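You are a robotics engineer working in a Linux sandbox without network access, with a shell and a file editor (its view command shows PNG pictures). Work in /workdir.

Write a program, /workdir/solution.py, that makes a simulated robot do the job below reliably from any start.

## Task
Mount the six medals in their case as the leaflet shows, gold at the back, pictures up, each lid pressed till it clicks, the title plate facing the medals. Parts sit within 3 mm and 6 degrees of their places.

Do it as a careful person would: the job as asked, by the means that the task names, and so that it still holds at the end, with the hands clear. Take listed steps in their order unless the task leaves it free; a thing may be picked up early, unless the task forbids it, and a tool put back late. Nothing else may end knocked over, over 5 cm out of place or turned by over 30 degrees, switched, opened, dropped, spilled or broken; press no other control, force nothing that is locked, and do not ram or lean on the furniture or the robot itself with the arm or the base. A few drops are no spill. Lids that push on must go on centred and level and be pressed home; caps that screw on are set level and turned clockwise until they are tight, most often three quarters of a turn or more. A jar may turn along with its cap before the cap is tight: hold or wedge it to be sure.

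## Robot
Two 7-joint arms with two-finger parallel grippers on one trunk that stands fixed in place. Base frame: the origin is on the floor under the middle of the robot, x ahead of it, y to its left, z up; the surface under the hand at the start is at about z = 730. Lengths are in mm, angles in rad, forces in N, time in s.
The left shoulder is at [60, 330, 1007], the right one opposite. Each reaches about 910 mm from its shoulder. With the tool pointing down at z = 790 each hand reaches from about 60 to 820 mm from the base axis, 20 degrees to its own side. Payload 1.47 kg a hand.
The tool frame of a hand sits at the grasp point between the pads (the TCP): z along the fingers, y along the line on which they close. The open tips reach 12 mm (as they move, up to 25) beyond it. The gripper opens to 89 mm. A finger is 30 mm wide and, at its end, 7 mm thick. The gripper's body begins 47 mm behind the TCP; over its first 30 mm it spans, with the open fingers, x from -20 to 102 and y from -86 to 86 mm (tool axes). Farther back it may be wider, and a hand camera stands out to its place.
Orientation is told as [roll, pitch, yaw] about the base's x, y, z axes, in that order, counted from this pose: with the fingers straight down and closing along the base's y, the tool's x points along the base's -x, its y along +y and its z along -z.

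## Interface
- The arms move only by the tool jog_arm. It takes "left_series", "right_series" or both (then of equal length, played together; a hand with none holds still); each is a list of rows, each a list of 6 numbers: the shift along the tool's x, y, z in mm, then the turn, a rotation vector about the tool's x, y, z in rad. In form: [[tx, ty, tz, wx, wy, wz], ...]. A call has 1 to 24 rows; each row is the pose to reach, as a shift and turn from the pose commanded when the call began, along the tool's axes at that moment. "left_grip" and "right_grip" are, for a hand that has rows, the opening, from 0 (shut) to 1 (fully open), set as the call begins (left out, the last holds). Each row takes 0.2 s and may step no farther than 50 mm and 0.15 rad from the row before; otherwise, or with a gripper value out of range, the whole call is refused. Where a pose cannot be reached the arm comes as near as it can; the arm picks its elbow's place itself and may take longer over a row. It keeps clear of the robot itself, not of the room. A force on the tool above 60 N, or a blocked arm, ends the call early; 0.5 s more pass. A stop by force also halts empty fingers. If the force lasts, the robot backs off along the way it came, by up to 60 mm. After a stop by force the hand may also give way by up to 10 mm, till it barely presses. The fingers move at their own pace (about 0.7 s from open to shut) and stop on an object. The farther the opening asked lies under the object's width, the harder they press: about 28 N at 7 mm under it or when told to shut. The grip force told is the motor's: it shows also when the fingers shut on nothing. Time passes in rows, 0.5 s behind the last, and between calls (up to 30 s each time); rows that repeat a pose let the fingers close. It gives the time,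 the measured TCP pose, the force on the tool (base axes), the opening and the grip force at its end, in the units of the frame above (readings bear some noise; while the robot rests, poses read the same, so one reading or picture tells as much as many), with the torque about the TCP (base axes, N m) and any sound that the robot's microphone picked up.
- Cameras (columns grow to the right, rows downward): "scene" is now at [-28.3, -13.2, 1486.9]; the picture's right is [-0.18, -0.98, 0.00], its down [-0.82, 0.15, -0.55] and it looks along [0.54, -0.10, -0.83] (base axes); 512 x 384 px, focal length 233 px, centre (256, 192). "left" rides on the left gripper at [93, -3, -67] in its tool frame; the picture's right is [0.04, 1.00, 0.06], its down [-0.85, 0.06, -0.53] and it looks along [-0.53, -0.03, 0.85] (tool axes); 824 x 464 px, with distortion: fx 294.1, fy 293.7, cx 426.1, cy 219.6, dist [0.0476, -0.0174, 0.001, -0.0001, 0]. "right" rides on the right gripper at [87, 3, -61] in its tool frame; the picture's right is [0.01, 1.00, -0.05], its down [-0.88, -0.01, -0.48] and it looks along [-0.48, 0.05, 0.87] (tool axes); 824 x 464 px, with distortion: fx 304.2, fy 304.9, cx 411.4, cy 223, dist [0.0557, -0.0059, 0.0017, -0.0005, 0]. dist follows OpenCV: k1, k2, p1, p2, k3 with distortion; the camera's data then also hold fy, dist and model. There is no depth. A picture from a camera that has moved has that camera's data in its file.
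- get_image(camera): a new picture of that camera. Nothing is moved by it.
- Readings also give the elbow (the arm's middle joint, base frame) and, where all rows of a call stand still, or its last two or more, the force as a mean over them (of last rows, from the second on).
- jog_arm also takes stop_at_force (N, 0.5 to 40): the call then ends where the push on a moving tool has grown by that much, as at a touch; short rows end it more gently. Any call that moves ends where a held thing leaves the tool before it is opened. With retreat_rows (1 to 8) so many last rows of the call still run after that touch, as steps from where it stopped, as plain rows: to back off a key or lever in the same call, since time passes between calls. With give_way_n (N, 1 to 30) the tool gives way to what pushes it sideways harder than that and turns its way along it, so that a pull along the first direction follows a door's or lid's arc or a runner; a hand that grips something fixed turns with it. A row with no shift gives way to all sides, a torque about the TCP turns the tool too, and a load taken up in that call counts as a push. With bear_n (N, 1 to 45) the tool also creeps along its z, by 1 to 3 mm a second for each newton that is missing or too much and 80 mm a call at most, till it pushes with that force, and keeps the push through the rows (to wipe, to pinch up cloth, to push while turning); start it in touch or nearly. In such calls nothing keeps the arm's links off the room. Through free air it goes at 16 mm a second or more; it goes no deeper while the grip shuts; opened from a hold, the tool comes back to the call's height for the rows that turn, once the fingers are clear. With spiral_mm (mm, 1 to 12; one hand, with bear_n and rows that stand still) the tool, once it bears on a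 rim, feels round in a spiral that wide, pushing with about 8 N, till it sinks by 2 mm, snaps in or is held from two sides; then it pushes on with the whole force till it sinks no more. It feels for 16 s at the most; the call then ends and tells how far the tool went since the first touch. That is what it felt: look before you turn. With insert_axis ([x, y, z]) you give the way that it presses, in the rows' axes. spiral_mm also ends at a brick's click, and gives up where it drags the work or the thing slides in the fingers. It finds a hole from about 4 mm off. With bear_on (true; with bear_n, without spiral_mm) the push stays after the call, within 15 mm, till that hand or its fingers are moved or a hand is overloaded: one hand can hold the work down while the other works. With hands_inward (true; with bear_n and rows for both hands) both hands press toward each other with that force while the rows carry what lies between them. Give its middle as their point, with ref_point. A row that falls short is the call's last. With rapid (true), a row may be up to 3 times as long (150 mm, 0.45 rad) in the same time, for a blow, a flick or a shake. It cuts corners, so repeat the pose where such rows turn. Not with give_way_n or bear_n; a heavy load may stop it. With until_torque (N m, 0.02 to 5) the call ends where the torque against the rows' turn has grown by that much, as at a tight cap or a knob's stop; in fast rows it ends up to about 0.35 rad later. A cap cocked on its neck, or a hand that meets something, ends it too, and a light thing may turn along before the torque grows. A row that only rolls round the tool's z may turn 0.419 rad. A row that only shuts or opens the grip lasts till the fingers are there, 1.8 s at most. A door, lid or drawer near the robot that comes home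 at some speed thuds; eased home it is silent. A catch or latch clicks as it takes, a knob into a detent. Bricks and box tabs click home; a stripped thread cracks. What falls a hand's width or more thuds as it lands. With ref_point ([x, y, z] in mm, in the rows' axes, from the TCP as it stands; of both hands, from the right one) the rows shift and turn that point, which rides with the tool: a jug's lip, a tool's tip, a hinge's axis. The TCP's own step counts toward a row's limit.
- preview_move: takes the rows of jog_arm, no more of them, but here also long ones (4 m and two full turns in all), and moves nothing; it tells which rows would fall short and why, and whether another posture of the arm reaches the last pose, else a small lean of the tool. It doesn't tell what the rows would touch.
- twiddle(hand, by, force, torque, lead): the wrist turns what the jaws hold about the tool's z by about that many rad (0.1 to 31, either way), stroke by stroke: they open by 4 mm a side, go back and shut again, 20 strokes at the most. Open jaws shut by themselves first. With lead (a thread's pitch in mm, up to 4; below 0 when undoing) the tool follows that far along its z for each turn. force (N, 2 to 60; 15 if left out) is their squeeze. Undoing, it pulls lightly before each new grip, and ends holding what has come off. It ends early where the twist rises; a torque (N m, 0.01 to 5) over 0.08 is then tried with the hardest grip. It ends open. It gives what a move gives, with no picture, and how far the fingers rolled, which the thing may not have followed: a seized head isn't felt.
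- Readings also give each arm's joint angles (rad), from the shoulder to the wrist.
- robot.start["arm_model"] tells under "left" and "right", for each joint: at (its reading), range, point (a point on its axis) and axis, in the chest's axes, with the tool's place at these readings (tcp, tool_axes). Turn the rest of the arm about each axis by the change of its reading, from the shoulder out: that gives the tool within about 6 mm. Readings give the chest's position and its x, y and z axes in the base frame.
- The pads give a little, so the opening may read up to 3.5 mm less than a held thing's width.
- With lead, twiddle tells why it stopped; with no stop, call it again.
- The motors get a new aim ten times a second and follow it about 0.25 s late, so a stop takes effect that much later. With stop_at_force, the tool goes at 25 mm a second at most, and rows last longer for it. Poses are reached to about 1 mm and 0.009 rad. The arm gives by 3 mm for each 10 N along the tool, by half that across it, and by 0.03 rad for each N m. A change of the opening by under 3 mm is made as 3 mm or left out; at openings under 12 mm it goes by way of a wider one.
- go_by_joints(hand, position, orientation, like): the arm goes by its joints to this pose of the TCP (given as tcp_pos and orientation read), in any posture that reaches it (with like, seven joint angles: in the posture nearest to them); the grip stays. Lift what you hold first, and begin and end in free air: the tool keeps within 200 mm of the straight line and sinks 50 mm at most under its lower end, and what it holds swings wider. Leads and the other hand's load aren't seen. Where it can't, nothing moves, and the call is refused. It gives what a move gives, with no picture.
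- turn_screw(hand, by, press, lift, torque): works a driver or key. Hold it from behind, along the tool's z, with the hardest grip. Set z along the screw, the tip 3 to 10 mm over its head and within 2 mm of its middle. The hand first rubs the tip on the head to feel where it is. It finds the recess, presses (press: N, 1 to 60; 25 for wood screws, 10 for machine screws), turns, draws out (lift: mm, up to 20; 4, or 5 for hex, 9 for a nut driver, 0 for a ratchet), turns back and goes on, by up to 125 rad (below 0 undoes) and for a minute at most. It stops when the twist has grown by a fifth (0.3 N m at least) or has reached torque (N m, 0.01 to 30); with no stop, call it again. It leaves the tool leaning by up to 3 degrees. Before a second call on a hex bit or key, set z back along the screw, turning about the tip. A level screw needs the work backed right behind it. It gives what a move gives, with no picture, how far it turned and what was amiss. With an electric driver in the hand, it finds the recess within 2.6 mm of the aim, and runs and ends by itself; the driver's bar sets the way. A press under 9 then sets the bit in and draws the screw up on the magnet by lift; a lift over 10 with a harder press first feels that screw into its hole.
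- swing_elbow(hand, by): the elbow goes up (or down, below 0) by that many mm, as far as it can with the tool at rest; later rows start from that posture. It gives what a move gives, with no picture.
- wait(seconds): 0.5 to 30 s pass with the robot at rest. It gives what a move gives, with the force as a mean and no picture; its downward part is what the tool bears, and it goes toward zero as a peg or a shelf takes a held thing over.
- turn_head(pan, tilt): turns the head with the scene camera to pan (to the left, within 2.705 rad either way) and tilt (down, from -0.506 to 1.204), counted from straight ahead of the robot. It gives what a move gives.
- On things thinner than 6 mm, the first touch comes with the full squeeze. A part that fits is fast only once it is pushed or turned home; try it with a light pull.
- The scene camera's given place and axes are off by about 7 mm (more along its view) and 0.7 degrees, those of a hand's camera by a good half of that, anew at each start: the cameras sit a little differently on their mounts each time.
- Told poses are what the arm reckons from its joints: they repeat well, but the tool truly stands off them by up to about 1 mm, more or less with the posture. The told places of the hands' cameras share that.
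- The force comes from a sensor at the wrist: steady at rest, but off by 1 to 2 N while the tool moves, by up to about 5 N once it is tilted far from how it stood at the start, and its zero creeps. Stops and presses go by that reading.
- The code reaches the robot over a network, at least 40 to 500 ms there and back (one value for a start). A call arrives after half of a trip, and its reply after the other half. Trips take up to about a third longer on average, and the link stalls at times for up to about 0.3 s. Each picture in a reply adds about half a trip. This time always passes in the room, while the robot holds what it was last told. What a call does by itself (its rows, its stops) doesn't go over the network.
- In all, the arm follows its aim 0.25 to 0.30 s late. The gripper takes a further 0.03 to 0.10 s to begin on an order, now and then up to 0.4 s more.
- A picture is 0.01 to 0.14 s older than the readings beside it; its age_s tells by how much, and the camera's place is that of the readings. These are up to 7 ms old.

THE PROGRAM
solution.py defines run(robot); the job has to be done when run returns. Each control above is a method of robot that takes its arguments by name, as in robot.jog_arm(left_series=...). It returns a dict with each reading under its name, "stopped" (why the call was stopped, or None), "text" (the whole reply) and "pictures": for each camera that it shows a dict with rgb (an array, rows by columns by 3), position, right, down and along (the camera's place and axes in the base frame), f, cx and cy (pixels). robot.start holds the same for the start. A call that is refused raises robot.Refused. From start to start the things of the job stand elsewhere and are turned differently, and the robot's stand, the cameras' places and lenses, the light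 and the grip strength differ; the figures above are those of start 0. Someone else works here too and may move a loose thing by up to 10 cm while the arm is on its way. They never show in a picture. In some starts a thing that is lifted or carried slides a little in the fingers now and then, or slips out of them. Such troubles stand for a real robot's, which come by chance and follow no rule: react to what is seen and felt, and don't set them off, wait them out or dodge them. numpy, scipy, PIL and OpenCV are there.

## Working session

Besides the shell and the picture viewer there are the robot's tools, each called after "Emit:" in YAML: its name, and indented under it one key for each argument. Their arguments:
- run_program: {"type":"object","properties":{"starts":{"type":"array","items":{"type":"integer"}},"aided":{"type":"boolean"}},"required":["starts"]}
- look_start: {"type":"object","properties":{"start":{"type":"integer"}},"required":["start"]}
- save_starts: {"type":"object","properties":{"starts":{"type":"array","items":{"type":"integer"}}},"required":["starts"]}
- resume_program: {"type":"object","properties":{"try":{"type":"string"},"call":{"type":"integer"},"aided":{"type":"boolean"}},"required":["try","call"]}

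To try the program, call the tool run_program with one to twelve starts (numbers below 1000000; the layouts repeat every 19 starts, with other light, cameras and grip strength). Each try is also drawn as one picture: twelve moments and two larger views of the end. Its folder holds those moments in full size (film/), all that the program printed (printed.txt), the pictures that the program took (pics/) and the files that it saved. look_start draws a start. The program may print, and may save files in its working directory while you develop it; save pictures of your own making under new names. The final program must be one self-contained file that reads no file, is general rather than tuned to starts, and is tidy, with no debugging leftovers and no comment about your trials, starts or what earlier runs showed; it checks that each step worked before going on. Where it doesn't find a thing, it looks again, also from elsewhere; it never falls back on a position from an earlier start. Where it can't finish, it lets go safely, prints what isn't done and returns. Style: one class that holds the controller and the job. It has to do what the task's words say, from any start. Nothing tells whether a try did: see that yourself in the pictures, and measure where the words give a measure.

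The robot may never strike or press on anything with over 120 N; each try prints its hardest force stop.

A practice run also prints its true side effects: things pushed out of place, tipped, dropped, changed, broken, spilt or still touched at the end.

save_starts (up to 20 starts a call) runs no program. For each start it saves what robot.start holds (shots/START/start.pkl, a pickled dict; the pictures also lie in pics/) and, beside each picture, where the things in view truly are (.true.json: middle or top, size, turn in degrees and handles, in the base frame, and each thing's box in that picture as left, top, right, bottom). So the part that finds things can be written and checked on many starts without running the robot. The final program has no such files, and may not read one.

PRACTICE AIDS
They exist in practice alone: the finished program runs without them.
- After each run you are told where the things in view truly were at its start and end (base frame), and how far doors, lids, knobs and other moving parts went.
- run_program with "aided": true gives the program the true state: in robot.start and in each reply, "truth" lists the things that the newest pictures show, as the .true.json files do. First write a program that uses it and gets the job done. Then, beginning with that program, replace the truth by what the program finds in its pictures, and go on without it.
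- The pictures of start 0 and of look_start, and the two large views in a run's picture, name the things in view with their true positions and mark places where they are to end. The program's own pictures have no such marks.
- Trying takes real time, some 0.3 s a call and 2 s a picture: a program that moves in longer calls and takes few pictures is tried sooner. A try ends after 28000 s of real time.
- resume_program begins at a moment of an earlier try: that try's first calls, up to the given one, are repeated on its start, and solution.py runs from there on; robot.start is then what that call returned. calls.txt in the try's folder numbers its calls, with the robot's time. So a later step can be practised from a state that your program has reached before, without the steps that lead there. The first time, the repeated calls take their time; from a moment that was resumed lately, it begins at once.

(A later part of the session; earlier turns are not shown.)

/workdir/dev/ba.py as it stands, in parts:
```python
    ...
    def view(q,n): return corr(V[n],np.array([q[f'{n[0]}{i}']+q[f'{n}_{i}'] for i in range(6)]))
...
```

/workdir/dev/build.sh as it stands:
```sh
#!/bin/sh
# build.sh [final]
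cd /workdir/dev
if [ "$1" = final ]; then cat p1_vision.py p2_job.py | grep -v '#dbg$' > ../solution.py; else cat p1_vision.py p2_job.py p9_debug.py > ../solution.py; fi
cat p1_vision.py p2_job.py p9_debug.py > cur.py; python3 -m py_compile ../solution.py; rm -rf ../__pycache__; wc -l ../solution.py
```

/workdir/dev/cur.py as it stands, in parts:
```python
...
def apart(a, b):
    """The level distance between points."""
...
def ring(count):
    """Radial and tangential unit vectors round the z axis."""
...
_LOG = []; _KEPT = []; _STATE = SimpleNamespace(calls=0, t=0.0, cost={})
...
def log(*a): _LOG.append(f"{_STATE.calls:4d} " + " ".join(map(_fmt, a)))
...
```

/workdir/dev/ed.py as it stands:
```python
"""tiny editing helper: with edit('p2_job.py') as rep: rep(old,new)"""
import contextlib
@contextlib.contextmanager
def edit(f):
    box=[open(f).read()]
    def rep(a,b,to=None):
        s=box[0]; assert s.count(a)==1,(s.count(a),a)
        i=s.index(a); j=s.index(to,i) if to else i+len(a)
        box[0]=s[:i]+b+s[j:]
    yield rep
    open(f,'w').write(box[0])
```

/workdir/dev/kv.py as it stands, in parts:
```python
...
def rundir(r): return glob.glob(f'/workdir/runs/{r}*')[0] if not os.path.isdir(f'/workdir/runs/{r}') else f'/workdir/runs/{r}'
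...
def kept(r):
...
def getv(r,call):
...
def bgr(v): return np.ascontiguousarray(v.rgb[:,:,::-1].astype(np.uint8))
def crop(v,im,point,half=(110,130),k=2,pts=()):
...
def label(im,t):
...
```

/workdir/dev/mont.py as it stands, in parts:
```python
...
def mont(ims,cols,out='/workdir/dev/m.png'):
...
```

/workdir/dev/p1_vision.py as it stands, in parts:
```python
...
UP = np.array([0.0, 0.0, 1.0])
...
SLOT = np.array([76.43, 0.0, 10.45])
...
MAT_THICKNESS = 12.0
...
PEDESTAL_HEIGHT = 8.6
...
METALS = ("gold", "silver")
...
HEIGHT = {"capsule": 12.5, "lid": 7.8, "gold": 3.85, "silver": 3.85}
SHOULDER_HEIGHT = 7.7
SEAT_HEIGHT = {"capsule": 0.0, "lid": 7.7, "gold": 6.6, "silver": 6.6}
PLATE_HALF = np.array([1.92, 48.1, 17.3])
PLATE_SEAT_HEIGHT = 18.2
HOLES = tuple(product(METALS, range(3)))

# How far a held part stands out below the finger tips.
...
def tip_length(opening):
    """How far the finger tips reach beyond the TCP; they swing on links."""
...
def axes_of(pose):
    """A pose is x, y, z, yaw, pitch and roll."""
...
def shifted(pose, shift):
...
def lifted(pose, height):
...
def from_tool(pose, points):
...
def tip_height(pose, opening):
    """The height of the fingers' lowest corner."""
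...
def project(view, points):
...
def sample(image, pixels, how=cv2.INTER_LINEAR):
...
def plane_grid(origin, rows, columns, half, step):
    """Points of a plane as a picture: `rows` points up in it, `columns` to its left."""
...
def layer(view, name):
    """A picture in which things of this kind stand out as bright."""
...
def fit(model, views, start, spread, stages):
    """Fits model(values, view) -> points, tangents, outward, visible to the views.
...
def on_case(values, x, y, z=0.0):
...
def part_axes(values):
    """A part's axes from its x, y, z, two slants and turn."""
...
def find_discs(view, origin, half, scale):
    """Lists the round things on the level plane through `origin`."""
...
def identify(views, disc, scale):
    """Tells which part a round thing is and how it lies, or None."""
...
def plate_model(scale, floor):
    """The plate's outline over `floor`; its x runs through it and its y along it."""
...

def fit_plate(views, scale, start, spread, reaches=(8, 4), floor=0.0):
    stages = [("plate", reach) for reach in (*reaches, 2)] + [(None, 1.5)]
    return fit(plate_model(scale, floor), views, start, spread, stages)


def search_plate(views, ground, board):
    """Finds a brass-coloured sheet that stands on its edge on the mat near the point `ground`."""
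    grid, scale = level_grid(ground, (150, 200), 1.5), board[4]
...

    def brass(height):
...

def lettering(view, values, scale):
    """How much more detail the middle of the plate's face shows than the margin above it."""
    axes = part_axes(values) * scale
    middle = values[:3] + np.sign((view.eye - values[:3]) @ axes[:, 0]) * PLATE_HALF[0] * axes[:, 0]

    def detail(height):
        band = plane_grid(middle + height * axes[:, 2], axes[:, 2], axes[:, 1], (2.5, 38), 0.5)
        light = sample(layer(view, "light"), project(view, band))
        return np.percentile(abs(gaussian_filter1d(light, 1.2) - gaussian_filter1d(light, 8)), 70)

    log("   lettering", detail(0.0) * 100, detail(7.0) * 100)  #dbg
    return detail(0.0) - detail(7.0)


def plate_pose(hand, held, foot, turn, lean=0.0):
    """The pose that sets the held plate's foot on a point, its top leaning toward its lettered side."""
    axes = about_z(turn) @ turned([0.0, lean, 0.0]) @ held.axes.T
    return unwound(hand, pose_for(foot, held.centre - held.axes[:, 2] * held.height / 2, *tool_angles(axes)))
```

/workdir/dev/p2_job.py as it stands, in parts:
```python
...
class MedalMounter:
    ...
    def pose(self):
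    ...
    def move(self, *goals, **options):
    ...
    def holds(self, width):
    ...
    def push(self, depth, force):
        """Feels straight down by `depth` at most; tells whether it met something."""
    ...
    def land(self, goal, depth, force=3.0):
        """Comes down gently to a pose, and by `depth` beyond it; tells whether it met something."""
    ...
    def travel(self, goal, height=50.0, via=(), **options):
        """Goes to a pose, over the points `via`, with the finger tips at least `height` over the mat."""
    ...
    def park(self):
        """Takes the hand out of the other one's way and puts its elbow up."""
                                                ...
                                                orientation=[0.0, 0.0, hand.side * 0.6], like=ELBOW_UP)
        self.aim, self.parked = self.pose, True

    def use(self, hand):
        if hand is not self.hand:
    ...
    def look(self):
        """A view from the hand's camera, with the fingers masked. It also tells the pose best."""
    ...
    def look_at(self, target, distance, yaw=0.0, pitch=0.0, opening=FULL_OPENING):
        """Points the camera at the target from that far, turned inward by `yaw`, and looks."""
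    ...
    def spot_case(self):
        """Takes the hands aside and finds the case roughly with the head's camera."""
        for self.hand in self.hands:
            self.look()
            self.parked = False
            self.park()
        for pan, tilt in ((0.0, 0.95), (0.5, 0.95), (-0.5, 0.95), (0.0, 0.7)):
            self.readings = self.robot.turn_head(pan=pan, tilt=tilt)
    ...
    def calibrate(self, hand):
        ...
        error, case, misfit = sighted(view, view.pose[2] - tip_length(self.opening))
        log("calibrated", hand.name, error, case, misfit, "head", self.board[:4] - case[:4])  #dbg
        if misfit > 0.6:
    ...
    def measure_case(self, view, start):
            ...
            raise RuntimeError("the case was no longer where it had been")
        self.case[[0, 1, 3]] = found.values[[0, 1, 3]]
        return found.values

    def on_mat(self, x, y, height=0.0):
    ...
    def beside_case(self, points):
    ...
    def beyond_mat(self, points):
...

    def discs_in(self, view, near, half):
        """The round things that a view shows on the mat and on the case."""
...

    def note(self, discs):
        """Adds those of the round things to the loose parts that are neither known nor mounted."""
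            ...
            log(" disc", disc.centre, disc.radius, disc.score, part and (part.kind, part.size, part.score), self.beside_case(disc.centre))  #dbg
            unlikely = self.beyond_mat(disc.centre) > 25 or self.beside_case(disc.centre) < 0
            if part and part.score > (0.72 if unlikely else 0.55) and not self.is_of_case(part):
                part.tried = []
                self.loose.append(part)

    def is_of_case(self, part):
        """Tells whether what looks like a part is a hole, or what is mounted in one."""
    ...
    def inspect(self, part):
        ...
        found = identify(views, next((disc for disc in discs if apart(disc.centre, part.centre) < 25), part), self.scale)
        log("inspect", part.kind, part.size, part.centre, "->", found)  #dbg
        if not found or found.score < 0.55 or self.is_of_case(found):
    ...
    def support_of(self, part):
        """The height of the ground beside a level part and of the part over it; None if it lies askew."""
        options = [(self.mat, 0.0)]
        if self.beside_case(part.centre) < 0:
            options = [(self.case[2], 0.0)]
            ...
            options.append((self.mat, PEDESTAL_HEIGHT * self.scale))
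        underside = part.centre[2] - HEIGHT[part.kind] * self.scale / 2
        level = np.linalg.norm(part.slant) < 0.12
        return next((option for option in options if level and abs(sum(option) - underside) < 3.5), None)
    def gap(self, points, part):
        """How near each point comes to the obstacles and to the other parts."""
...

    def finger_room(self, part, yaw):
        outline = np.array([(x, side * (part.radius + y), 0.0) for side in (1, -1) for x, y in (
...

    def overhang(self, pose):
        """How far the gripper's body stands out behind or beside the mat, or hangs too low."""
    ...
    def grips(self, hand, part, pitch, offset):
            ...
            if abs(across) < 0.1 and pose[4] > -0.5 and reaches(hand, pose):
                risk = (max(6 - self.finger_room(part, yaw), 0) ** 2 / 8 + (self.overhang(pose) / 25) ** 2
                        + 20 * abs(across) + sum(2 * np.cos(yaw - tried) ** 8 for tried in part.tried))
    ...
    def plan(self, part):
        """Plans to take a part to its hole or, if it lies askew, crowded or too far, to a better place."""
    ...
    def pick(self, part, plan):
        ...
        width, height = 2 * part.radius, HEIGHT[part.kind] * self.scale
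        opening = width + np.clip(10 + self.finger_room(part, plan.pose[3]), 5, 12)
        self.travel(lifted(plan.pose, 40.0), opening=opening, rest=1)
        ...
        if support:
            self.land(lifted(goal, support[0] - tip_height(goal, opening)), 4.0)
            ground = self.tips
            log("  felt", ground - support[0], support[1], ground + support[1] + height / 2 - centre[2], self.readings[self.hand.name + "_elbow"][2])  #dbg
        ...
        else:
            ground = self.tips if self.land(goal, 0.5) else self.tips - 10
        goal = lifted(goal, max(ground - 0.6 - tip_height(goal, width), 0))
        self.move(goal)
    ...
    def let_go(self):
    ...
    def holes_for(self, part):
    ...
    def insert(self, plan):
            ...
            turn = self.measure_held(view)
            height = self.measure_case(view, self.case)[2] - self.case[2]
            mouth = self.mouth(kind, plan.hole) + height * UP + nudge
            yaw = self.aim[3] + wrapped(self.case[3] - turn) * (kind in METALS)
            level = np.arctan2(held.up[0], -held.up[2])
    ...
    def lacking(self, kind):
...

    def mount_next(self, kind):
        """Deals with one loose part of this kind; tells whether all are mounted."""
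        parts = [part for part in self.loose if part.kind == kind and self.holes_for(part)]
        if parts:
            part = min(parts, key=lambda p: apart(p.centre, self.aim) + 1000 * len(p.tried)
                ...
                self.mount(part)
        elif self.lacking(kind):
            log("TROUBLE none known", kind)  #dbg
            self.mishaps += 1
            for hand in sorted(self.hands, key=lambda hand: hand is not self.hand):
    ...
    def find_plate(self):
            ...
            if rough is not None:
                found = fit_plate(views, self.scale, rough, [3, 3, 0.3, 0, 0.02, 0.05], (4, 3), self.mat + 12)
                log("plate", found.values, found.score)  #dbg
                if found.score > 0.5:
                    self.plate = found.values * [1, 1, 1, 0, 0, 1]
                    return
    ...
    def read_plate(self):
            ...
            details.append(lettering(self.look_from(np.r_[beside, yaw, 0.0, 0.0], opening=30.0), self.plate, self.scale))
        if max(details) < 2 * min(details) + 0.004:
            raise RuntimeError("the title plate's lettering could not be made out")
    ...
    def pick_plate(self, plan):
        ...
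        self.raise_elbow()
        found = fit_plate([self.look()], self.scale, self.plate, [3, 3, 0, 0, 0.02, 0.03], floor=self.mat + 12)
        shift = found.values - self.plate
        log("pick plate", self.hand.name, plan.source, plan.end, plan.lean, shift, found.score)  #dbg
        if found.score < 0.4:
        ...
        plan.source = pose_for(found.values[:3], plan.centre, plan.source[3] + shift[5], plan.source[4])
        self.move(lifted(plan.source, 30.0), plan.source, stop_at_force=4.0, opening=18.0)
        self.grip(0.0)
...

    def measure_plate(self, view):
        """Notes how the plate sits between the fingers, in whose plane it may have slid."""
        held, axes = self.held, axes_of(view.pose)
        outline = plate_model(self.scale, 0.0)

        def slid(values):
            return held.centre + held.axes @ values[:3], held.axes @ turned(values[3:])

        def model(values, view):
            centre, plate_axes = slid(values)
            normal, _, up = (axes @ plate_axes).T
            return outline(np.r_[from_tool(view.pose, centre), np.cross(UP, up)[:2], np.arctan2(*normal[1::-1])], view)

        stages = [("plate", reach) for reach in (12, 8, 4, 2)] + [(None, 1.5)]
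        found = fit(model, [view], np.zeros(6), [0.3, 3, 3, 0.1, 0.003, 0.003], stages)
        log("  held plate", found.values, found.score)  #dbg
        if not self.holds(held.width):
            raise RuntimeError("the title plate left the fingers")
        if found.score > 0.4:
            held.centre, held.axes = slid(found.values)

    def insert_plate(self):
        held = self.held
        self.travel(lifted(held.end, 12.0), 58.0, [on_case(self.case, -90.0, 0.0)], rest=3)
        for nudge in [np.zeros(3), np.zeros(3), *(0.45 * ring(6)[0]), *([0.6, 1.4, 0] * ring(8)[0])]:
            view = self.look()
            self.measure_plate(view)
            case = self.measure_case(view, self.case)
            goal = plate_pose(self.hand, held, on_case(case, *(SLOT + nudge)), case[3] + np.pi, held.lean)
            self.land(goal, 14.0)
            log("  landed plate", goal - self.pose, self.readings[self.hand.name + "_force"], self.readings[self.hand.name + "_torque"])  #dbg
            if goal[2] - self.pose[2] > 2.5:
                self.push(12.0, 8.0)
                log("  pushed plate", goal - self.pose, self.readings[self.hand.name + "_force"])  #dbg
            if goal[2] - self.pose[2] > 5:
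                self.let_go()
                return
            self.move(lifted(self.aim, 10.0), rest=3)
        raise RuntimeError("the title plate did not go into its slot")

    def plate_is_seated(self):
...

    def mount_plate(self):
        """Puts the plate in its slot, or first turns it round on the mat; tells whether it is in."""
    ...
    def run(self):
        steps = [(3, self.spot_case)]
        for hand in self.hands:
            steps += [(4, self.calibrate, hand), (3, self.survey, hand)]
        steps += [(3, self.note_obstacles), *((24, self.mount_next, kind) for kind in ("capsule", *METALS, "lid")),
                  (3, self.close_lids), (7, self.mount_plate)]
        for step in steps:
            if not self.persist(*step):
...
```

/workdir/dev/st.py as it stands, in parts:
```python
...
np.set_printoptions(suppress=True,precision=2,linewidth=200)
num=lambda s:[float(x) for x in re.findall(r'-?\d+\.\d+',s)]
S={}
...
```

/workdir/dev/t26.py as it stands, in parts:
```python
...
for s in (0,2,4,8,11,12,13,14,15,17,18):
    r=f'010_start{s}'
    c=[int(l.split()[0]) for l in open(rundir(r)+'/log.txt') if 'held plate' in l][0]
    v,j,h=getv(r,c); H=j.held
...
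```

View /workdir/dev/m.png

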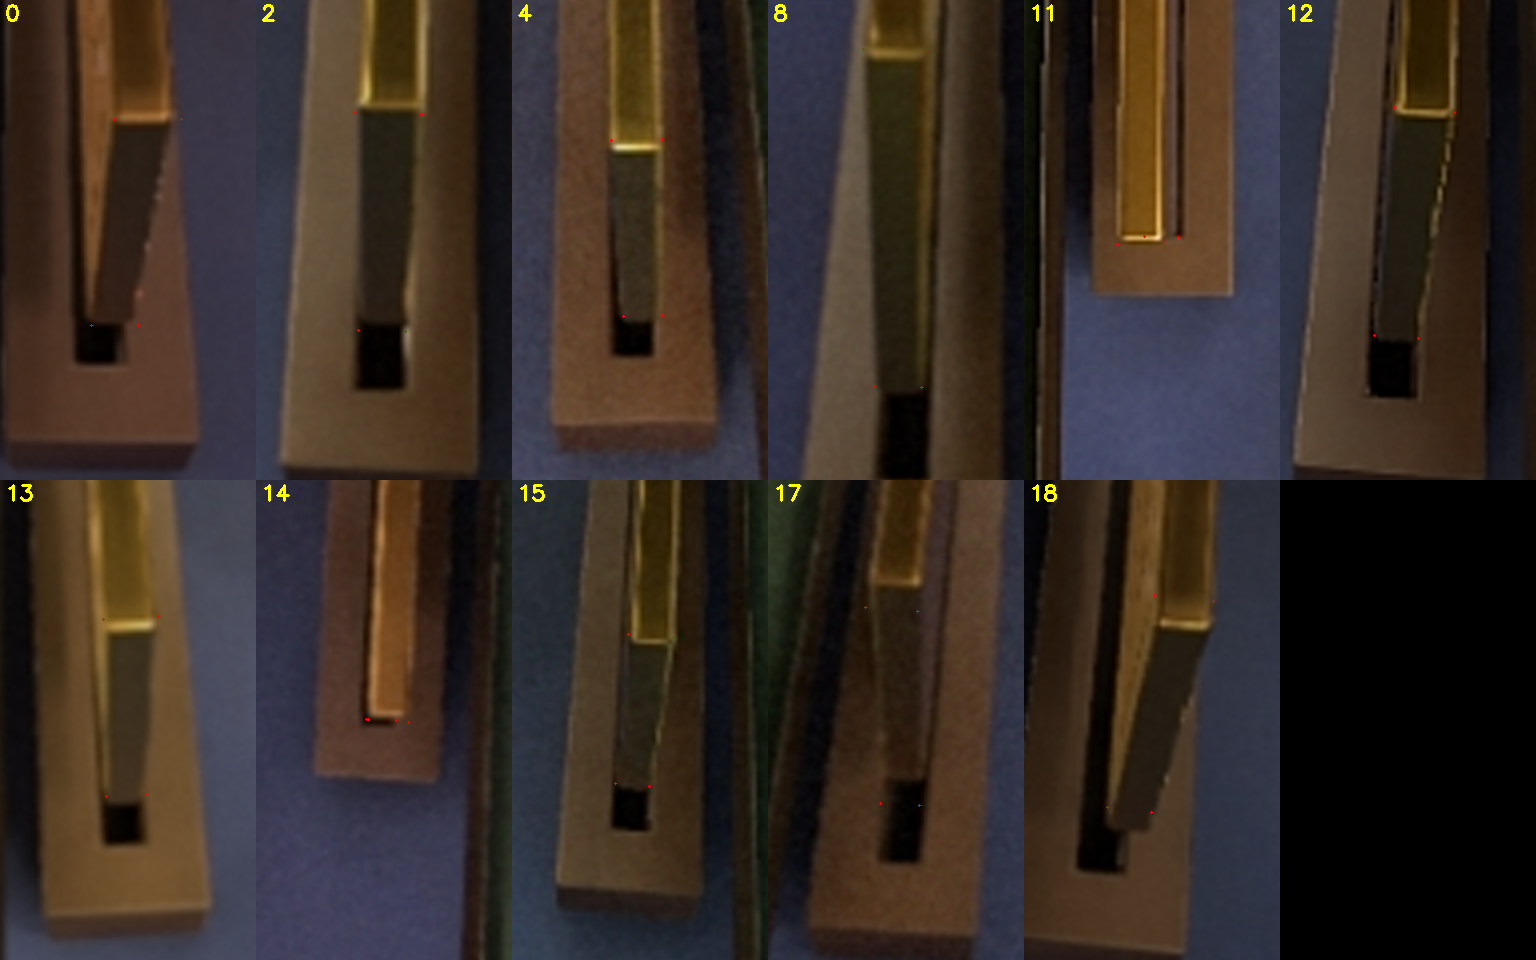

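```bash
cd /workdir/dev && python3 - <<'E'
from ed import edit
with edit('p1_vision.py') as rep:
    rep('def fit_plate(', '''def fit_plate(views, scale, start, floor):
    """Fits the plate's outline, from several places along its length."""
    stages = [("plate", reach) for reach in (4, 3, 2)] + [(None, 1.5)]
    starts = [shifted(start, part_axes(start)[:, 1] * along) for along in (0, 3, -3, 6, -6, 9, -9)]
    return max((fit(plate_model(scale, floor), views, at, [3, 3, 0.3, 0, 0.02, 0.05], stages) for at in starts),
               key=lambda found: found.score)


''', 'def search_plate(')
    rep('def lettering(', '''def lettering(view, values, scale):
    """How much fine detail the plate's face shows at the height of the title."""
    axes = part_axes(values) * scale
    side = np.sign((view.eye - values[:3]) @ axes[:, 0])
    band = plane_grid(values[:3] + axes @ [side * PLATE_HALF[0], 0.0, TITLE_HEIGHT], axes[:, 2], axes[:, 1], (2.5, 38), 0.5)
    light = sample(layer(view, "light"), project(view, band))
    return np.percentile(abs(gaussian_filter1d(light, 1.2) - gaussian_filter1d(light, 8)), 70)


def plate_offset(view, centre, axes, scale):
    """How far the near end of the plate's bright top edge lies from where it should, or None."""
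    along = axes[:, 1] * np.sign((view.eye - centre) @ axes[:, 1])
    corner = centre + (along * PLATE_HALF[1] + axes[:, 2] * PLATE_HALF[2]) * scale
    patch = plane_grid(corner, along, axes[:, 0], (6, 6), 0.1)
    rise = gaussian_filter1d(sample(layer(view, "light"), project(view, patch)), 4, axis=0, order=1)
    rise = cv2.blur(rise, (37, 1))[:, 20:-20]
    log("   plate end", rise.max() * 10)  #dbg
    return patch[:, 20:-20][np.unravel_index(rise.argmax(), rise.shape)] - corner if rise.max() > 0.012 else None


''', 'def plate_pose(')
    rep('PLATE_SEAT_HEIGHT = 18.2\n','PLATE_SEAT_HEIGHT = 18.2\nTITLE_HEIGHT = 6.2\n')
E
./build.sh; cat > t27.py <<'E'
from kv import *
import re,time
for s in (0,2,4,8,11,12,13,14,15,17,18):
    r=f'010_start{s}'; L=open(rundir(r)+'/log.txt').readlines()
    c=[int(l.split()[0]) for l in L if 'held plate' in l][0]
    v,j,h=getv(r,c); H=j.held; A=axes_of(v.pose)
    o=plate_offset(v,from_tool(v.pose,H.centre),A@H.axes,j.scale); a=cur._LOG[-1].split()[-1]
    c=[int(l.split()[0]) for l in L if 'pick plate' in l][0]
    v,j,h=getv(r,c); B=axes_of(v.pose)
    p=plate_offset(v,j.plate[:3],part_axes(j.plate),j.scale); b=cur._LOG[-1].split()[-1]
    T=[l for l in L if 'TRUE title plate' in l][0].split('plate')[1].strip()
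    print(s,'held',(o@A).round(2),a,'pick',(p@B).round(2),b,(j.plate[:3]+p).round(1),T)
    K=sorted(kept(r))
    for c in [int(l.split()[0]) for l in L if l.split()[1:2]==['plate'] and l.split()[2][0]=='['][:6]:
        i=K.index(c); V=[getv(r,k)[0] for k in K[i-2:i+1]]; j=getv(r,c)[1]
        m=[l for l in L if l.split()[0]==str(c) and 'search' in l][0]; n=[float(x) for x in re.findall(r'-?\d+\.\d+',m)]
        t=time.time(); f=fit_plate(V,j.scale,np.array(n[1:]),j.mat+12)
        print('     ',c,n[0],np.round(n[1:3],1),f.values[[0,1,2,5]].round(2),round(f.score,2),round(time.time()-t,1))
E
python3 t27.py
```

```text
1610 ../solution.py
0 held [ 0.3  0.4 -0. ] 0.80 pick [ 0.2 -0.2  0. ] 0.68 [ 337.3 -152.7  759.1] [337.0, -153.0, 759.0] 69.00 0
      62 0.73 [ 337.2 -153.4] [ 337.45 -152.58  759.02   -0.37] 0.77 0.1
      469 0.74 [ 337.5 -152.6] [ 337.4  -152.89  759.06   -0.38] 0.75 0.1
      490 0.71 [ 337.4 -151.4] [ 337.33 -152.52  758.96   -0.38] 0.8 0.1
2 held [-0.2 -0.1  0. ] 0.73 pick [ 0.   0.4 -0. ] 0.62 [376.7 100.  755.1] [377.0, 101.0, 755.0] 94.00 0
      64 0.65 [376.1  99.5] [376.77 100.37 755.12   0.07] 0.75 0.1
      501 0.71 [376.8 100.4] [377.07 100.02 755.12   0.08] 0.79 0.1
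4 held [ 1.   0.3 -0. ] 0.90 pick [0.4 0.1 0. ] 0.55 [516.4 105.5 764. ] [516.0, 105.0, 764.0] 89.00 0
      64 0.57 [517.4 106.3] [516.06 105.86 763.87  -0.02] 0.82 0.1
      498 0.53 [517.6 105.9] [516.46 105.85 763.98  -0.02] 0.83 0.1
      519 0.42 [516.5 105.9] [516.32 105.7  764.07  -0.02] 0.82 0.1
      555 0.45 [495.6 119.3] [497.76 111.44 764.12   0.06] 0.46 0.1
      563 0.62 [499.8 105.2] [497.39 107.06 764.07   0.07] 0.58 0.1
      596 0.36 [497.  123.8] [497.48 125.37 763.97   0.01] 0.45 0.1
8 held [ 0.76  0.   -0.24] 0.55 pick [ 0.67  0.2  -0.2 ] 0.67 [533.7 -80.2 756.3] [534.0, -80.0, 757.0] 85.00 0
      62 0.87 [532.7 -80.3] [533.53 -79.36 756.3   -0.09] 0.76 0.1
      536 0.81 [532.  -86.8] [533.7  -79.86 756.37  -0.08] 0.67 0.1
      542 0.85 [532.7 -81.8] [534.   -79.53 756.3   -0.09] 0.83 0.1
11 held [ 3.96 -4.    1.91] 0.37 pick [ 0.  -0.4 -0. ] 0.49 [485.7 -18.  753.8] [485.0, -18.0, 754.0] 91.00 0Traceback (most recent call last):
  File "/workdir/dev/t27.py", line 16, in <module>
    m=[l for l in L if l.split()[0]==str(c) and 'search' in l][0]; n=[float(x) for x in re.findall(r'-?\d+\.\d+',m)]
                       ~~~~~~~~~^^^
IndexError: list index out of range
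```

```bash
cd /workdir/dev && python3 - <<'E'
from ed import edit
with edit('p1_vision.py') as rep:
    rep('    patch = plane_grid(corner, along, axes[:, 0], (6, 6), 0.1)', '''    patch = plane_grid(corner, along, axes[:, 0], (3.5, 3.5), 0.1)
    light = np.exp(sample(layer(view, "light"), project(view, patch)))
    rise = cv2.blur(gaussian_filter1d(light / light.max(), 4, axis=0, order=1), (37, 1))[:, 18:-18]
    log("   plate end", rise.max() * 10)  #dbg
    return patch[:, 18:-18][np.unravel_index(rise.argmax(), rise.shape)] - corner if rise.max() > 0.01 else None


''', 'def plate_pose(')
E
./build.sh; sed -i "s/\[:6\]:/[:4]:/; s/m=\[l for l in L if l.split()\[0\]==str(c) and 'search' in l\]\[0\]/m=[l for l in L if l.split()[0]==str(c) and 'plate search' in l][0]/; s/if l.split()\[1:2\]==\['plate'\]/if l.split()[1:2]==['plate'] and len(l.split())==9/" t27.py; sed -i "s/L=open(rundir(r)+'\/log.txt').readlines()/L=[l for l in open(rundir(r)+'\/log.txt') if l.strip()]/" t27.py; python3 t27.py | grep -v -E "^ +6[24] "
```

```text
1610 ../solution.py
0 held [ 0.2  0.4 -0. ] 0.43 pick [ 0.2 -0.2  0. ] 0.36 [ 337.3 -152.7  759.1] [337.0, -153.0, 759.0] 69.00 0
      469 0.74 [ 337.5 -152.6] [ 337.4  -152.89  759.06   -0.38] 0.75 0.1
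      490 0.71 [ 337.4 -151.4] [ 337.33 -152.52  758.96   -0.38] 0.8 0.1
2 held [-0.2 -0.1  0. ] 0.28 pick [ 0.   0.4 -0. ] 0.29 [376.7 100.  755.1] [377.0, 101.0, 755.0] 94.00 0
      501 0.71 [376.8 100.4] [377.07 100.02 755.12   0.08] 0.79 0.1
4 held [ 1.   0.2 -0. ] 0.42 pick [0.4 0.1 0. ] 0.35 [516.4 105.5 764. ] [516.0, 105.0, 764.0] 89.00 0
      498 0.53 [517.6 105.9] [516.46 105.85 763.98  -0.02] 0.83 0.1
      519 0.42 [516.5 105.9] [516.32 105.7  764.07  -0.02] 0.82 0.1
      555 0.45 [495.6 119.3] [497.76 111.44 764.12   0.06] 0.46 0.1
8 held [ 0.76  0.   -0.24] 0.33 pick [ 0.58  0.3  -0.17] 0.34 [533.6 -80.1 756.3] [534.0, -80.0, 757.0] 85.00 0
      536 0.81 [532.  -86.8] [533.7  -79.86 756.37  -0.08] 0.67 0.1
      542 0.85 [532.7 -81.8] [534.   -79.53 756.3   -0.09] 0.83 0.1
11 held [-0.27 -0.1  -0.13] 0.20 pick [ 0.  -0.4 -0. ] 0.30 [485.7 -18.  753.8] [485.0, -18.0, 754.0] 91.00 0
      530 0.55 [487.  -18.4] [486.1  -18.01 753.84   0.03] 0.88 0.1
12 held [ 0.6  0.1 -0. ] 0.40 pick [0.1 0.4 0. ] 0.25 [393.   75.1 764.7] [393.0, 75.0, 765.0] 93.00 0
      460 0.67 [393.   74.9] [393.36  75.22 764.71   0.06] 0.8 0.1
13 held [1.1 0.1 0. ] 0.40 pick [ 0.8 -0.  -0. ] 0.15 [ 469.4 -123.7  753.2] [470.0, -124.0, 754.0] 102.00 0
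      534 0.58 [ 469.9 -124.5] [ 469.54 -124.44  753.25    0.23] 0.74 0.1
14 held [-0.36  0.3  -0.17] 0.41 pick [0.9  1.2  0.43] 0.27 [510.6 -30.6 766.8] [511.0, -29.0, 767.0] 106.00 0
      502 0.56 [512.7 -27.8] [511.5  -29.33 766.76   0.27] 0.84 0.1
      584 0.54 [513.  -27.8] [511.71 -29.03 766.96   0.27] 0.84 0.1
15 held [ 0.9 -0.2 -0. ] 0.30 pick [-0.1  0.5  0. ] 0.24 [428.9  93.9 759.7] [429.0, 94.0, 760.0] 93.00 0
      489 0.63 [430.7  94.3] [429.41  93.85 759.67   0.06] 0.76 0.1
      529 0.31 [473.1 495.6] [484.92 498.55 759.67  -1.54] 0.43 0.1
      537 0.56 [437.9 106. ] [437.11 102.65 759.65   0.05] 0.31 0.1
17 held [-2.1 -0.1 -0. ] 0.29 pick [ 0.1 -0.  -0. ] 0.26 [432.  -40.2 764.1] [431.0, -41.0, 765.0] 75.00 0
      509 0.74 [430.6 -39.6] [431.93 -40.27 764.14  -0.26] 0.81 0.1
      564 0.6 [450.9 -48. ] [451.06 -54.22 764.35  -0.01] 0.36 0.1
      572 0.47 [451.7 -46.2] [451.77 -35.77 764.4    0.  ] 0.48 0.1Traceback (most recent call last):
  File "/workdir/dev/t27.py", line 12, in <module>
    print(s,'held',(o@A).round(2),a,'pick',(p@B).round(2),b,(j.plate[:3]+p).round(1),T)
                                            ~^~
ValueError: matmul: Input operand 0 does not have enough dimensions (has 0, gufunc core with signature (n?,k),(k,m?)->(n?,m?) requires 1)
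```

```bash
cd /workdir/dev && python3 - <<'E'
from ed import edit
with edit('p1_vision.py') as rep:
    rep('SEAT_HEIGHT = {"capsule": 0.0, "lid": 7.7,','SEAT_HEIGHT = {"capsule": 0.0, "lid": 9.0,')
with edit('p2_job.py') as rep:
    rep('''        for self.hand in self.hands:
            self.look()
            self.parked = False
            self.park()
''','''        for hand in self.hands:
            self.hand, self.parked = hand, False
            self.look()
            self.park()
''')
    rep('''        self.aim, self.parked = self.pose, True
''','''        self.aim, self.parked = self.pose, True
        log("  parked", hand.name, self.readings[hand.name + "_joint angles"])  #dbg
''')
    rep('''        self.case[[0, 1, 3]] = found.values[[0, 1, 3]]
        return found.values
''','''        self.case[:4] = found.values[:4]
        self.hand.case_top = self.case[2]
''')
    rep('    def discs_in(', '''    def grounds_at(self, point, margin=0.0):
        """The heights of those of the case, the mat and the table that lie open near a point."""
        case, mat = self.beside_case(point), self.beyond_mat(point)
        grounds = {self.case[2]: case, self.mat: max(mat, -case), self.mat - MAT_THICKNESS * self.scale: -mat}
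        return [height for height, distance in grounds.items() if distance <= margin]

    def discs_in(self, view, near, half):
        """The round things that a view shows on the case, on the mat and next to it."""
        return [disc for ground in self.grounds_at(near, max(half))
                for disc in find_discs(view, np.r_[near[:2], ground + 7.5], half, self.scale)
                if ground in self.grounds_at(disc.centre, 6.0) and self.beyond_mat(disc.centre) < 120]

''', '    def note(')
    rep('''        options = [(self.mat, 0.0)]
        if self.beside_case''','''        options = [(ground, 0.0) for ground in self.grounds_at(part.centre, 4.0)]
        if part.kind in METALS:
            options.append((self.mat, PEDESTAL_HEIGHT * self.scale))
''','        underside = part.centre[2] - HEIGHT[part.kind] * self.scale / 2\n        level')
    rep('    def finger_room(','''    def finger_room(self, part, pose):
        """How much room the open fingers have beside a part."""
        outline = from_tool(pose, np.array([
            (x, side * (part.radius + y), tip_length(2 * part.radius)) for side in (1, -1)
            for x, y in ((-16, 5), (0, 5), (16, 5), (-16, 13), (16, 13), (-10, 20), (0, 20), (10, 20))]))
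        rooms = [self.gap(outline, part)]
        if self.beside_case(part.centre) > 0:
            rooms.append(self.beside_case(outline) - 2)
        if part.centre[2] < self.mat - 1:
            rooms.append(self.beyond_mat(outline) - 2)
        return np.min(rooms)

''','    def overhang(')
    rep('self.finger_room(part, yaw)','self.finger_room(part, pose)')
    rep('self.finger_room(part, plan.pose[3])','self.finger_room(part, plan.pose)')
    rep('''            self.land(lifted(goal, support[0] - tip_height(goal, opening)), 4.0)
''','''            ground = centre[2] - height / 2 - support[1]
            self.land(lifted(goal, ground - tip_height(goal, opening)), 4.5)
            log("  felt", self.tips - support[0], support[1], self.tips - ground, self.readings[self.hand.name + "_elbow"][2], self.readings[self.hand.name + "_joint angles"])  #dbg
            error = self.tips - ground if self.tips > ground - 2.8 else 0.0
            if error > 2.5:
                raise RuntimeError("the fingers did not come down beside a part")
            goal, centre, ground = lifted(goal, error), centre + error * UP, ground + error
''','        else:\n            ground = self.tips if self.land')
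    rep('''            height = self.measure_case(view, self.case)[2] - self.case[2]
            mouth = self.mouth(kind, plan.hole) + height * UP + nudge
''','''            self.measure_case(view, self.case)
            mouth = self.mouth(kind, plan.hole) + nudge
''')
    rep('''                found = fit_plate(views, self.scale, rough, [3, 3, 0.3, 0, 0.02, 0.05], (4, 3), self.mat + 12)''','''                found = fit_plate(views, self.scale, rough, self.mat + 12)''')
    rep('''                if found.score > 0.5:
                    self.plate =''','''                if found.score > 0.62:
                    self.plate =''')
    rep('if max(details) < 2 * min(details) + 0.004:','''log("   lettering", np.array(details) * 100)  #dbg
        if max(details) < 2 * min(details) + 0.015:''')
    rep('''        found = fit_plate([self.look()], self.scale, self.plate, [3, 3, 0, 0, 0.02, 0.03], floor=self.mat + 12)
''','''        shift = plate_offset(self.look(), self.plate[:3], part_axes(self.plate), self.scale)
        log("pick plate", self.hand.name, plan.source, plan.end, plan.lean, shift)  #dbg
        if shift is None:
            raise RuntimeError("the title plate was no longer where it had been")
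        plan.source = shifted(plan.source, shift)
''','        self.move(lifted(plan.source, 30.0)')
    rep('    def measure_plate(','''    def measure_plate(self, view):
        """Notes how the plate sits between the fingers."""
        held, axes = self.held, axes_of(view.pose)
        shift = plate_offset(view, from_tool(view.pose, held.centre), axes @ held.axes, self.scale)
        log("  held plate", shift is not None and shift @ axes)  #dbg
        if shift is None:
            raise RuntimeError("the title plate did not sit well between the fingers")
        held.centre = held.centre + shift @ axes

    def insert_plate(self):
        """Lowers the plate into its slot, feeling for it to either side if it meets the rim."""
        held = self.held
        self.travel(lifted(held.end, 12.0), 58.0, [on_case(self.case, -90.0, 0.0)], rest=3)
        view = self.look()
        self.measure_plate(view)
        for across, along in product((0.0, 0.5, -0.5), (0.0, 1.0, -1.0, 2.0, -2.0)):
            self.measure_case(view, self.case)
            mouth = on_case(self.case, *(SLOT + [across, along, 0.0]))
            goal = plate_pose(self.hand, held, mouth, self.case[3] + np.pi, held.lean)
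            self.land(goal, 14.0)
            log("  landed plate", goal - self.pose, self.readings[self.hand.name + "_force"], self.readings[self.hand.name + "_torque"])  #dbg
            if goal[2] - self.pose[2] > 3:
                self.push(12.0, 8.0)
                log("  pushed plate", goal - self.pose, self.readings[self.hand.name + "_force"])  #dbg
            if goal[2] - self.pose[2] > 6.5 or not self.holds(held.width):
                self.let_go()
                return
            self.move(lifted(self.aim, 10.0), rest=3)
            view = self.look()
        raise RuntimeError("the title plate did not go into its slot")

    def plate_is_seated(self):
        """Tells whether the plate stands in its slot with its title toward the medals."""
        seat = np.r_[on_case(self.case, SLOT[0], 0.0, PLATE_SEAT_HEIGHT), 0.0, 0.0, self.case[3] + np.pi]
        offset = plate_offset(self.look(), seat[:3], part_axes(seat), self.scale)
        view = self.look_at(seat[:3], 190.0, 0.0, -0.15)
        log("  plate seated?", offset, lettering(view, seat, self.scale))  #dbg
        return offset is not None and lettering(view, seat, self.scale) > 0.04

''','    def mount_plate(')
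E
./build.sh; cat > t28.py <<'E'
from kv import *
import sys
def scan(r,calls):
    K=sorted(kept(r))
    for c in calls:
        v,j,h=getv(r,c); j.loose=[]
        m=np.mean(h.mounts,0); d=v.axes[2]; tgt=v.eye+d*(j.mat+8-v.eye[2])/d[2]
        for disc in j.discs_in(v,tgt,(170,190)):
            if j.beyond_mat(disc.centre)>0:
                del cur._LOG[:]
                p=identify([v],disc,j.scale)
                if p or disc.score>.8: print(r,c,disc.centre.round(0),round(disc.radius,1),round(disc.score,2),p and (p.kind,p.size,round(p.score,2),round(p.tone,2)),round(j.beyond_mat(disc.centre)))
K=sorted(kept('010_start16')); scan('010_start16',[k for k in K if 175<k<215])
K=sorted(kept('010_start18')); scan('010_start18',[k for k in K if 22<k<32])
E
python3 t28.py; grep "TRUE small capsule \[" ../runs/010_start16/log.txt | head
```

```text
1610 ../solution.py
010_start16 177 [453. 183. 734.] 20.0 0.96 ('capsule', 2, np.float64(0.83), np.float32(0.87)) 45
010_start16 181 [453. 183. 734.] 19.1 0.9 ('capsule', 2, np.float64(0.73), np.float32(0.81)) 46
010_start16 185 [ 869. -139.  734.] 18.1 0.5 ('capsule', 2, np.float64(0.65), np.float32(0.69)) 72
010_start16 207 [453. 183. 734.] 20.0 0.85 ('capsule', 2, np.float64(0.79), np.float32(0.73)) 45
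010_start16 209 [453. 183. 734.] 20.0 0.97 ('capsule', 2, np.float64(0.93), np.float32(1.05)) 45
010_start16 213 [ 887. -104.  734.] 15.3 0.82 ('capsule', 2, np.float64(0.41), np.float32(0.3)) 89
010_start18 26 [379. 373. 736.] 20.4 0.95 ('capsule', 2, np.float64(0.68), np.float32(0.75)) 21
010_start18 30 [786.  42. 736.] 13.6 0.95 None 67
   1       TRUE small capsule [495.0, 251.0, 742.0] 73.00 36
   1       TRUE small capsule [495.0, 89.0, 744.0] 135.00 0
 135       TRUE small capsule [495.0, 89.0, 772.0] 135.00 0
 136       TRUE small capsule [617.0, -174.0, 778.0] 136.00 0
 138       TRUE small capsule [616.0, -173.0, 764.0] 136.00 0
 139       TRUE small capsule [615.0, -173.0, 758.0] 136.00 0
 167       TRUE small capsule [453.0, 184.0, 733.0] 80.00 0
```

```bash
cd /workdir/dev && python3 - <<'E'
from ed import edit
with edit('p2_job.py') as rep:
    rep('''            if part and part.score > (0.72 if unlikely else 0.55) and not self.is_of_case(part):
                part.tried = []
''','''            least = 0.72 if unlikely and disc.score < 0.85 else 0.55
            if part and part.score > least and not self.is_of_case(part):
                part.tried, part.inspected = [], False
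''')
    rep('''        log("inspect", part.kind''','''        part.inspected = True
        log("inspect", part.kind''')
    rep('''    def mount_next(self, kind):
        """Deals with one loose part of this kind; tells whether all are mounted."""
        parts = [part for part in self.loose if part.kind == kind and self.holes_for(part)]
''','''    def doubtful(self):
        """The parts, seen only from afar, of which more are listed than there can be."""
        listed = [(part.kind, part.size) for part in self.loose]
        return [part for part in self.loose if not part.inspected and
                listed.count((part.kind, part.size)) > [size for _, size in self.lacking(part.kind)].count(part.size)]

    def mount_next(self, kind):
        """Deals with one loose part of this kind; tells whether all are mounted."""
        parts = [part for part in self.loose if part.kind == kind and self.holes_for(part)] or self.doubtful()
''')
    rep('''        elif self.lacking(kind):
            log("TROUBLE none''','''        else:
            log("TROUBLE none''')
E
./build.sh; cat > t29.py <<'E'
from kv import *
import sys,time
for s in map(int,sys.argv[1:]):
    r=f'010_start{s}'; L=[l for l in open(rundir(r)+'/log.txt') if 'calibrated' in l]; K=sorted(kept(r)); loose=[]; t=time.time()
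    for l in L:
        c=int(l.split()[0]); calls=[k for k in K if k>c][:4]; discs=[]
        for c in calls:
            v,j,h=getv(r,c); d=v.axes[2]; tgt=v.eye+d*(j.mat+8-v.eye[2])/d[2]
            discs+=j.discs_in(v,tgt,(170,190))
        j.loose=[p for p in loose if h.side*(p.centre[1]-j.case[1])<0]; j.note(discs); loose=j.loose
    print(s,len(loose),' '.join(sorted(f'{p.kind[0]}{p.size}:{p.score:.2f}'+('*' if j.beyond_mat(p.centre)>0 else '') for p in loose)).replace('0.','.'),round(time.time()-t))
E
python3 t29.py 0 2 4 8 11 12 & python3 t29.py 13 14 15 16 17 18; wait
```

```text
1618 ../solution.py
0 19 c0:.81 c0:.84 c1:.71 c1:.92 c2:.71 c2:.77 g0:.92 g1:.91 g2:.83 l0:.97 l0:.97 l1:.94 l1:.96 l2:.58 l2:.97 l2:.98 s0:.95 s1:.88 s2:.82 37
2 18 c0:.64 c0:.69* c1:.80 c1:.80 c2:.80 c2:.92 g0:.94 g1:.90 g2:.89 l0:.97 l0:.98 l1:.98 l1:.99 l2:.92 l2:.95 s0:.92 s1:.87 s2:.93 38
4 21 c0:.84 c0:.86 c1:.80 c1:.81 c2:.81 c2:.82 g0:.91 g1:.89 g2:.84 l0:.94 l0:.98 l1:.59 l1:.98 l1:.98 l2:.56 l2:.56 l2:.91 l2:.98 s0:.92 s1:.87 s2:.90 27
8 19 c0:.76 c0:.80 c1:.75 c1:.86 c2:.77 c2:.81 g0:.90 g1:.88 g2:.84 l0:.57 l0:.96 l0:.97 l1:.96 l1:.97 l2:.97 l2:.97 s0:.90 s1:.88 s2:.81 35
11 21 c0:.76 c0:.76* c1:.70 c1:.81 c2:.74 c2:.84 g0:.94 g1:.87 g2:.92 l0:.89 l0:.98 l1:.67 l1:.96 l1:.98 l2:.59 l2:.71 l2:.95 l2:.97 s0:.93 s1:.93 s2:.81 34
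12 20 c0:.79 c0:.84 c1:.81 c1:.82 c2:.79 c2:.88 g0:.91 g1:.94 g2:.94 l0:.97 l0:.97 l1:.97 l1:.98 l2:.57 l2:.61 l2:.96 l2:.97 s0:.94 s1:.90 s2:.93 34
13 19 c0:.78 c0:.83 c1:.70* c1:.79 c2:.64 c2:.74 g0:.91 g1:.80 g2:.66 l0:.90 l0:.97 l1:.90 l1:.97 l2:.62 l2:.90 l2:.96 s0:.86 s1:.87 s2:.76 42
14 20 c0:.81 c0:.87 c1:.81* c1:.90 c2:.70 c2:.75 g0:.93 g1:.90 g2:.81 l0:.97 l0:.98 l1:.96 l1:.99 l2:.63 l2:.73 l2:.94 l2:.98 s0:.95 s1:.82 s2:.74 37
15 21 c0:.73 c0:.80 c1:.76 c1:.77* c2:.71 c2:.77 g0:.92 g1:.79 g2:.68 l0:.92 l0:.98 l1:.58 l1:.61 l1:.96 l1:.96 l2:.58 l2:.95 l2:.98 s0:.86 s1:.90 s2:.91 41
16 20 c0:.84 c0:.92 c1:.85 c1:.87 c2:.67 c2:.83* g0:.94 g1:.89 g2:.83 l0:.94 l0:.97 l1:.64 l1:.99 l1:.99 l2:.72 l2:.96 l2:.96 s0:.93 s1:.90 s2:.95 34
17 21 c0:.78 c0:.87 c1:.77* c1:.88 c2:.87 c2:.93 g0:.91 g1:.90 g2:.88 l0:.59 l0:.94 l0:.96 l1:.96 l1:.97 l2:.58 l2:.60 l2:.94 l2:.97 s0:.92 s1:.85 s2:.89 36
18 21 c0:.81 c0:.87 c1:.75 c1:.92 c2:.68* c2:.89 g0:.94 g1:.90 g2:.94 l0:.94 l0:.96 l1:.63 l1:.73 l1:.98 l1:.99 l2:.57 l2:.95 l2:.97 s0:.93 s1:.93 s2:.88 53
```

```bash
cd /workdir/dev && cat > t30.py <<'E'
from kv import *
import sys,time
ims=[]
for s in map(int,sys.argv[1:]):
    r=f'010_start{s}'; L=[l for l in open(rundir(r)+'/log.txt') if 'calibrated' in l]; K=sorted(kept(r)); loose=[]; t=time.time()
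    for l in L:
        c=int(l.split()[0]); calls=[k for k in K if k>c][:4]; discs=[]
        for c in calls:
            v,j,h=getv(r,c); d=v.axes[2]; tgt=v.eye+d*(j.mat+8-v.eye[2])/d[2]
            discs+=j.discs_in(v,tgt,(170,190))
        j.loose=[]; j.note(discs)
        for p in j.loose:
            if p.kind=='lid' and p.score<.85:
                d=min(discs,key=lambda d:apart(d.centre,p.centre)); v=d.view
                print(s,p.size,round(p.score,2),round(d.score,2),p.slant.round(2),round(j.beside_case(p.centre)),round(j.beyond_mat(p.centre)),round(apart(d.centre,p.centre),1))
                P=p.centre+ring(30)[0]*p.radius@part_axes([0,0,0,*p.slant,0]).T
                ims.append(label(crop(v,bgr(v),p.centre,(50,50),2,[(P,(0,0,255))]),f'{s} {p.score:.2f}'))
mont(ims,6)
E
python3 t30.py 11 18
```

```text
11 2 0.59 0.95 [-0.19  0.09] -38 -139 2.6
11 2 0.71 0.91 [-0.01  0.26] -43 -125 2.3
11 1 0.67 0.9 [-0.05  0.2 ] -74 -124 1.1
18 1 0.63 0.95 [ 0.06 -0.02] -45 -118 1.4
18 2 0.6 0.95 [ 0.01 -0.04] -70 -117 1.2
18 2 0.57 0.96 [-0.05  0.24] -41 -118 0.7
18 1 0.73 0.96 [0.   0.19] -70 -118 4.7
```

View /workdir/dev/m.png

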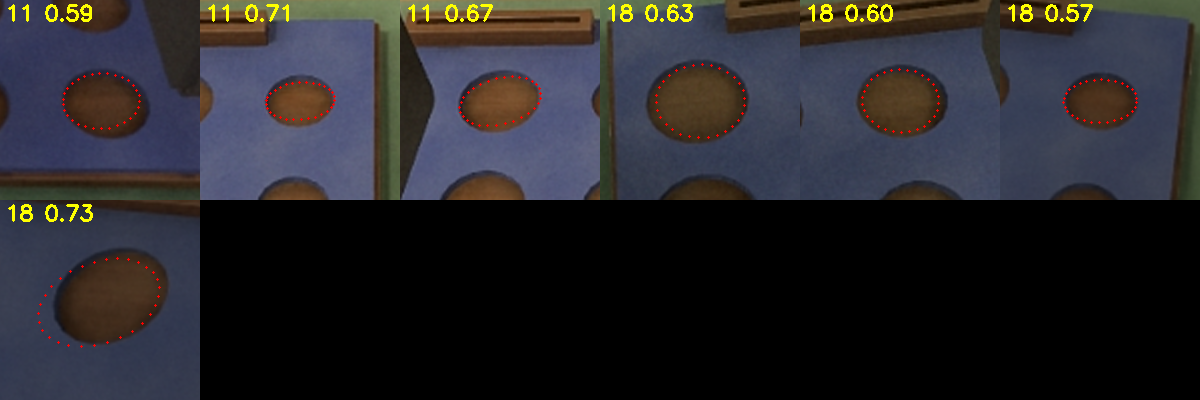

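```bash
cd /workdir/dev && python3 - <<'E'
from ed import edit
with edit('p2_job.py') as rep:
    rep('''            unlikely = self.beyond_mat(disc.centre) > 25 or''','''            if not part or self.is_of_case(part):
                continue
            unlikely = ((self.beyond_mat(disc.centre) > 25 and disc.score < 0.85)
                        or (self.beside_case(disc.centre) < 0 and part.kind == "lid"))
            if part.score > (0.76 if unlikely else 0.55):
''','                part.tried, part.inspected')
E
./build.sh; cp p1_vision.py p1_v011.bak; cp p2_job.py p2_v011.bak; cat t23.py | head -40; timeout 500 python3 t23.py 2>&1 | tail -22
```

```text
1620 ../solution.py
# offline planning over all layouts
from lay import *
import sys,time
def job_of(s):
    j=MedalMounter.__new__(MedalMounter); j.case=case_of(s); j.board=j.case.copy()
    j.hands=[SimpleNamespace(name=n,side=k,shoulder=SHOULDER*[1,k,1]) for n,k in SIDE.items()]; j.hand=j.hands[1]
    j.stacks={h:[] for h in HOLES}; j.loose=[]; j.obstacles=[(*j.on_mat(x,y),9.) for x,y in PEDESTALS+RAILS]
    for t in truth(s):
        n=t['name']; c=np.array(t['centre'],float)
        if 'plate' in n:
            j.plate=np.r_[c,0,0,np.radians(t['yaw']-90)]; j.obstacles+=[(*c+part_axes(j.plate)[:,1]*a,7.) for a in range(-48,49,6)]; continue
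        kind='lid' if 'lid' in n else n.split()[1]; size=SIZES.index(n.split()[0])
        loc=(c-j.case[:3])@about_z(j.case[3])/j.scale; d=np.r_[loc[:2]-MAT_OUTLINE[1],MAT_OUTLINE[0]-loc[:2]]; out=np.array([[1,0,0],[0,1,0],[-1,0,0],[0,-1,0]])[d.argmax()]@about_z(j.case[3]).T
        j.loose.append(SimpleNamespace(kind=kind,size=size,radius=radius_of(kind,size)*j.scale,centre=c,slant=np.cross(UP,out)[:2]*np.radians(t['tilt']),turn=np.radians(t['yaw']+90),tried=[],tilt=t['tilt']))
    return j
def check(s):
    j=job_of(s); notes=[]
    def spots(part):
        if part.kind in METALS: return j.free_spots(part)
        g=level_grid(j.on_mat(-50.,j.hand.side*200.),(200,300),12.).reshape(-1,3); g=g[j.beyond_mat(g)<-part.radius-14]
        room=np.minimum(j.gap(g,part),j.beside_case(g)); return g[room>min(part.radius+24,room.max()-4)]
    for kind in ('capsule','gold','silver','lid'):
        for it in range(14):
            P=[p for p in j.loose if p.kind==kind and j.holes_for(p)]
            if not P: break
            p=min(P,key=lambda p:apart(p.centre,j.case)+400*(j.nearer_hand(p.centre) is not j.hand)); j.hand=j.nearer_hand(p.centre)
            d=j.plan_to_hole(p); pl=d; tag=f'{kind}{p.size}(out{j.beyond_mat(p.centre):.0f},t{p.tilt:.0f})'
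            if not d or d.risk>=3:
                st=j.plan_to_mat(p,spots(p))
                if not(d or st): notes.append(tag+' NOWAY'); j.forget(p); j.stacks[j.holes_for(p)[0]].append(kind); continue
                pl=d if not st or (d and d.risk<st.risk+2) else st
            j.hand=pl.hand
            if not pl.hole or pl.risk>1 or pl.pitch<-.17: notes.append(f'{tag} {"hole" if pl.hole else "STAGE"} {pl.hand.name[0]} p{pl.pitch:.2f}/{pl.pose[4]:.2f} risk{pl.risk:.1f} room{j.finger_room(p,pl.pose[3]):.0f}')
            if pl.hole: j.forget(p); j.stacks[pl.hole].append(kind)
            else: p.centre=from_tool(pl.end,pl.offset)+UP*HEIGHT[kind]/2; p.slant=np.zeros(2); p.tilt=0; p.turn=j.case[3]
    pp=j.plan_plate(j.plate,on_case(j.case,*SLOT),.03)
    if pp: notes.append(f'plate {pp.hand.name[0]} p{pp.source[4]:.2f} l{pp.lean}')
    else:
        for x,y in product((-50.,10.),(210.,-210.)):
            stood=np.r_[j.on_mat(x,y,PLATE_HALF[2]),0,0,j.case[3]+np.pi]; a=j.plan_plate(j.plate,j.on_mat(x,y),0.); b=j.plan_plate(stood,on_case(j.case,*SLOT),0.)
  File "/workdir/dev/cur.py", line 1074, in finger_room
    outline = from_tool(pose, np.array([
        (x, side * (part.radius + y), tip_length(2 * part.radius)) for side in (1, -1)
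        for x, y in ((-16, 5), (0, 5), (16, 5), (-16, 13), (16, 13), (-10, 20), (0, 20), (10, 20))]))
  File "/workdir/dev/cur.py", line 146, in from_tool
    return pose[:3] + points @ axes_of(pose).T
           ~~~~^^^^
IndexError: invalid index to scalar variable.
"""

The above exception was the direct cause of the following exception:

Traceback (most recent call last):
  File "/workdir/dev/t23.py", line 46, in <module>
    print('\n'.join(Pool(2).map(check,range(19))))
                    ~~~~~~~~~~~^^^^^^^^^^^^^^^^^
IndexError: invalid index to scalar variable.
```

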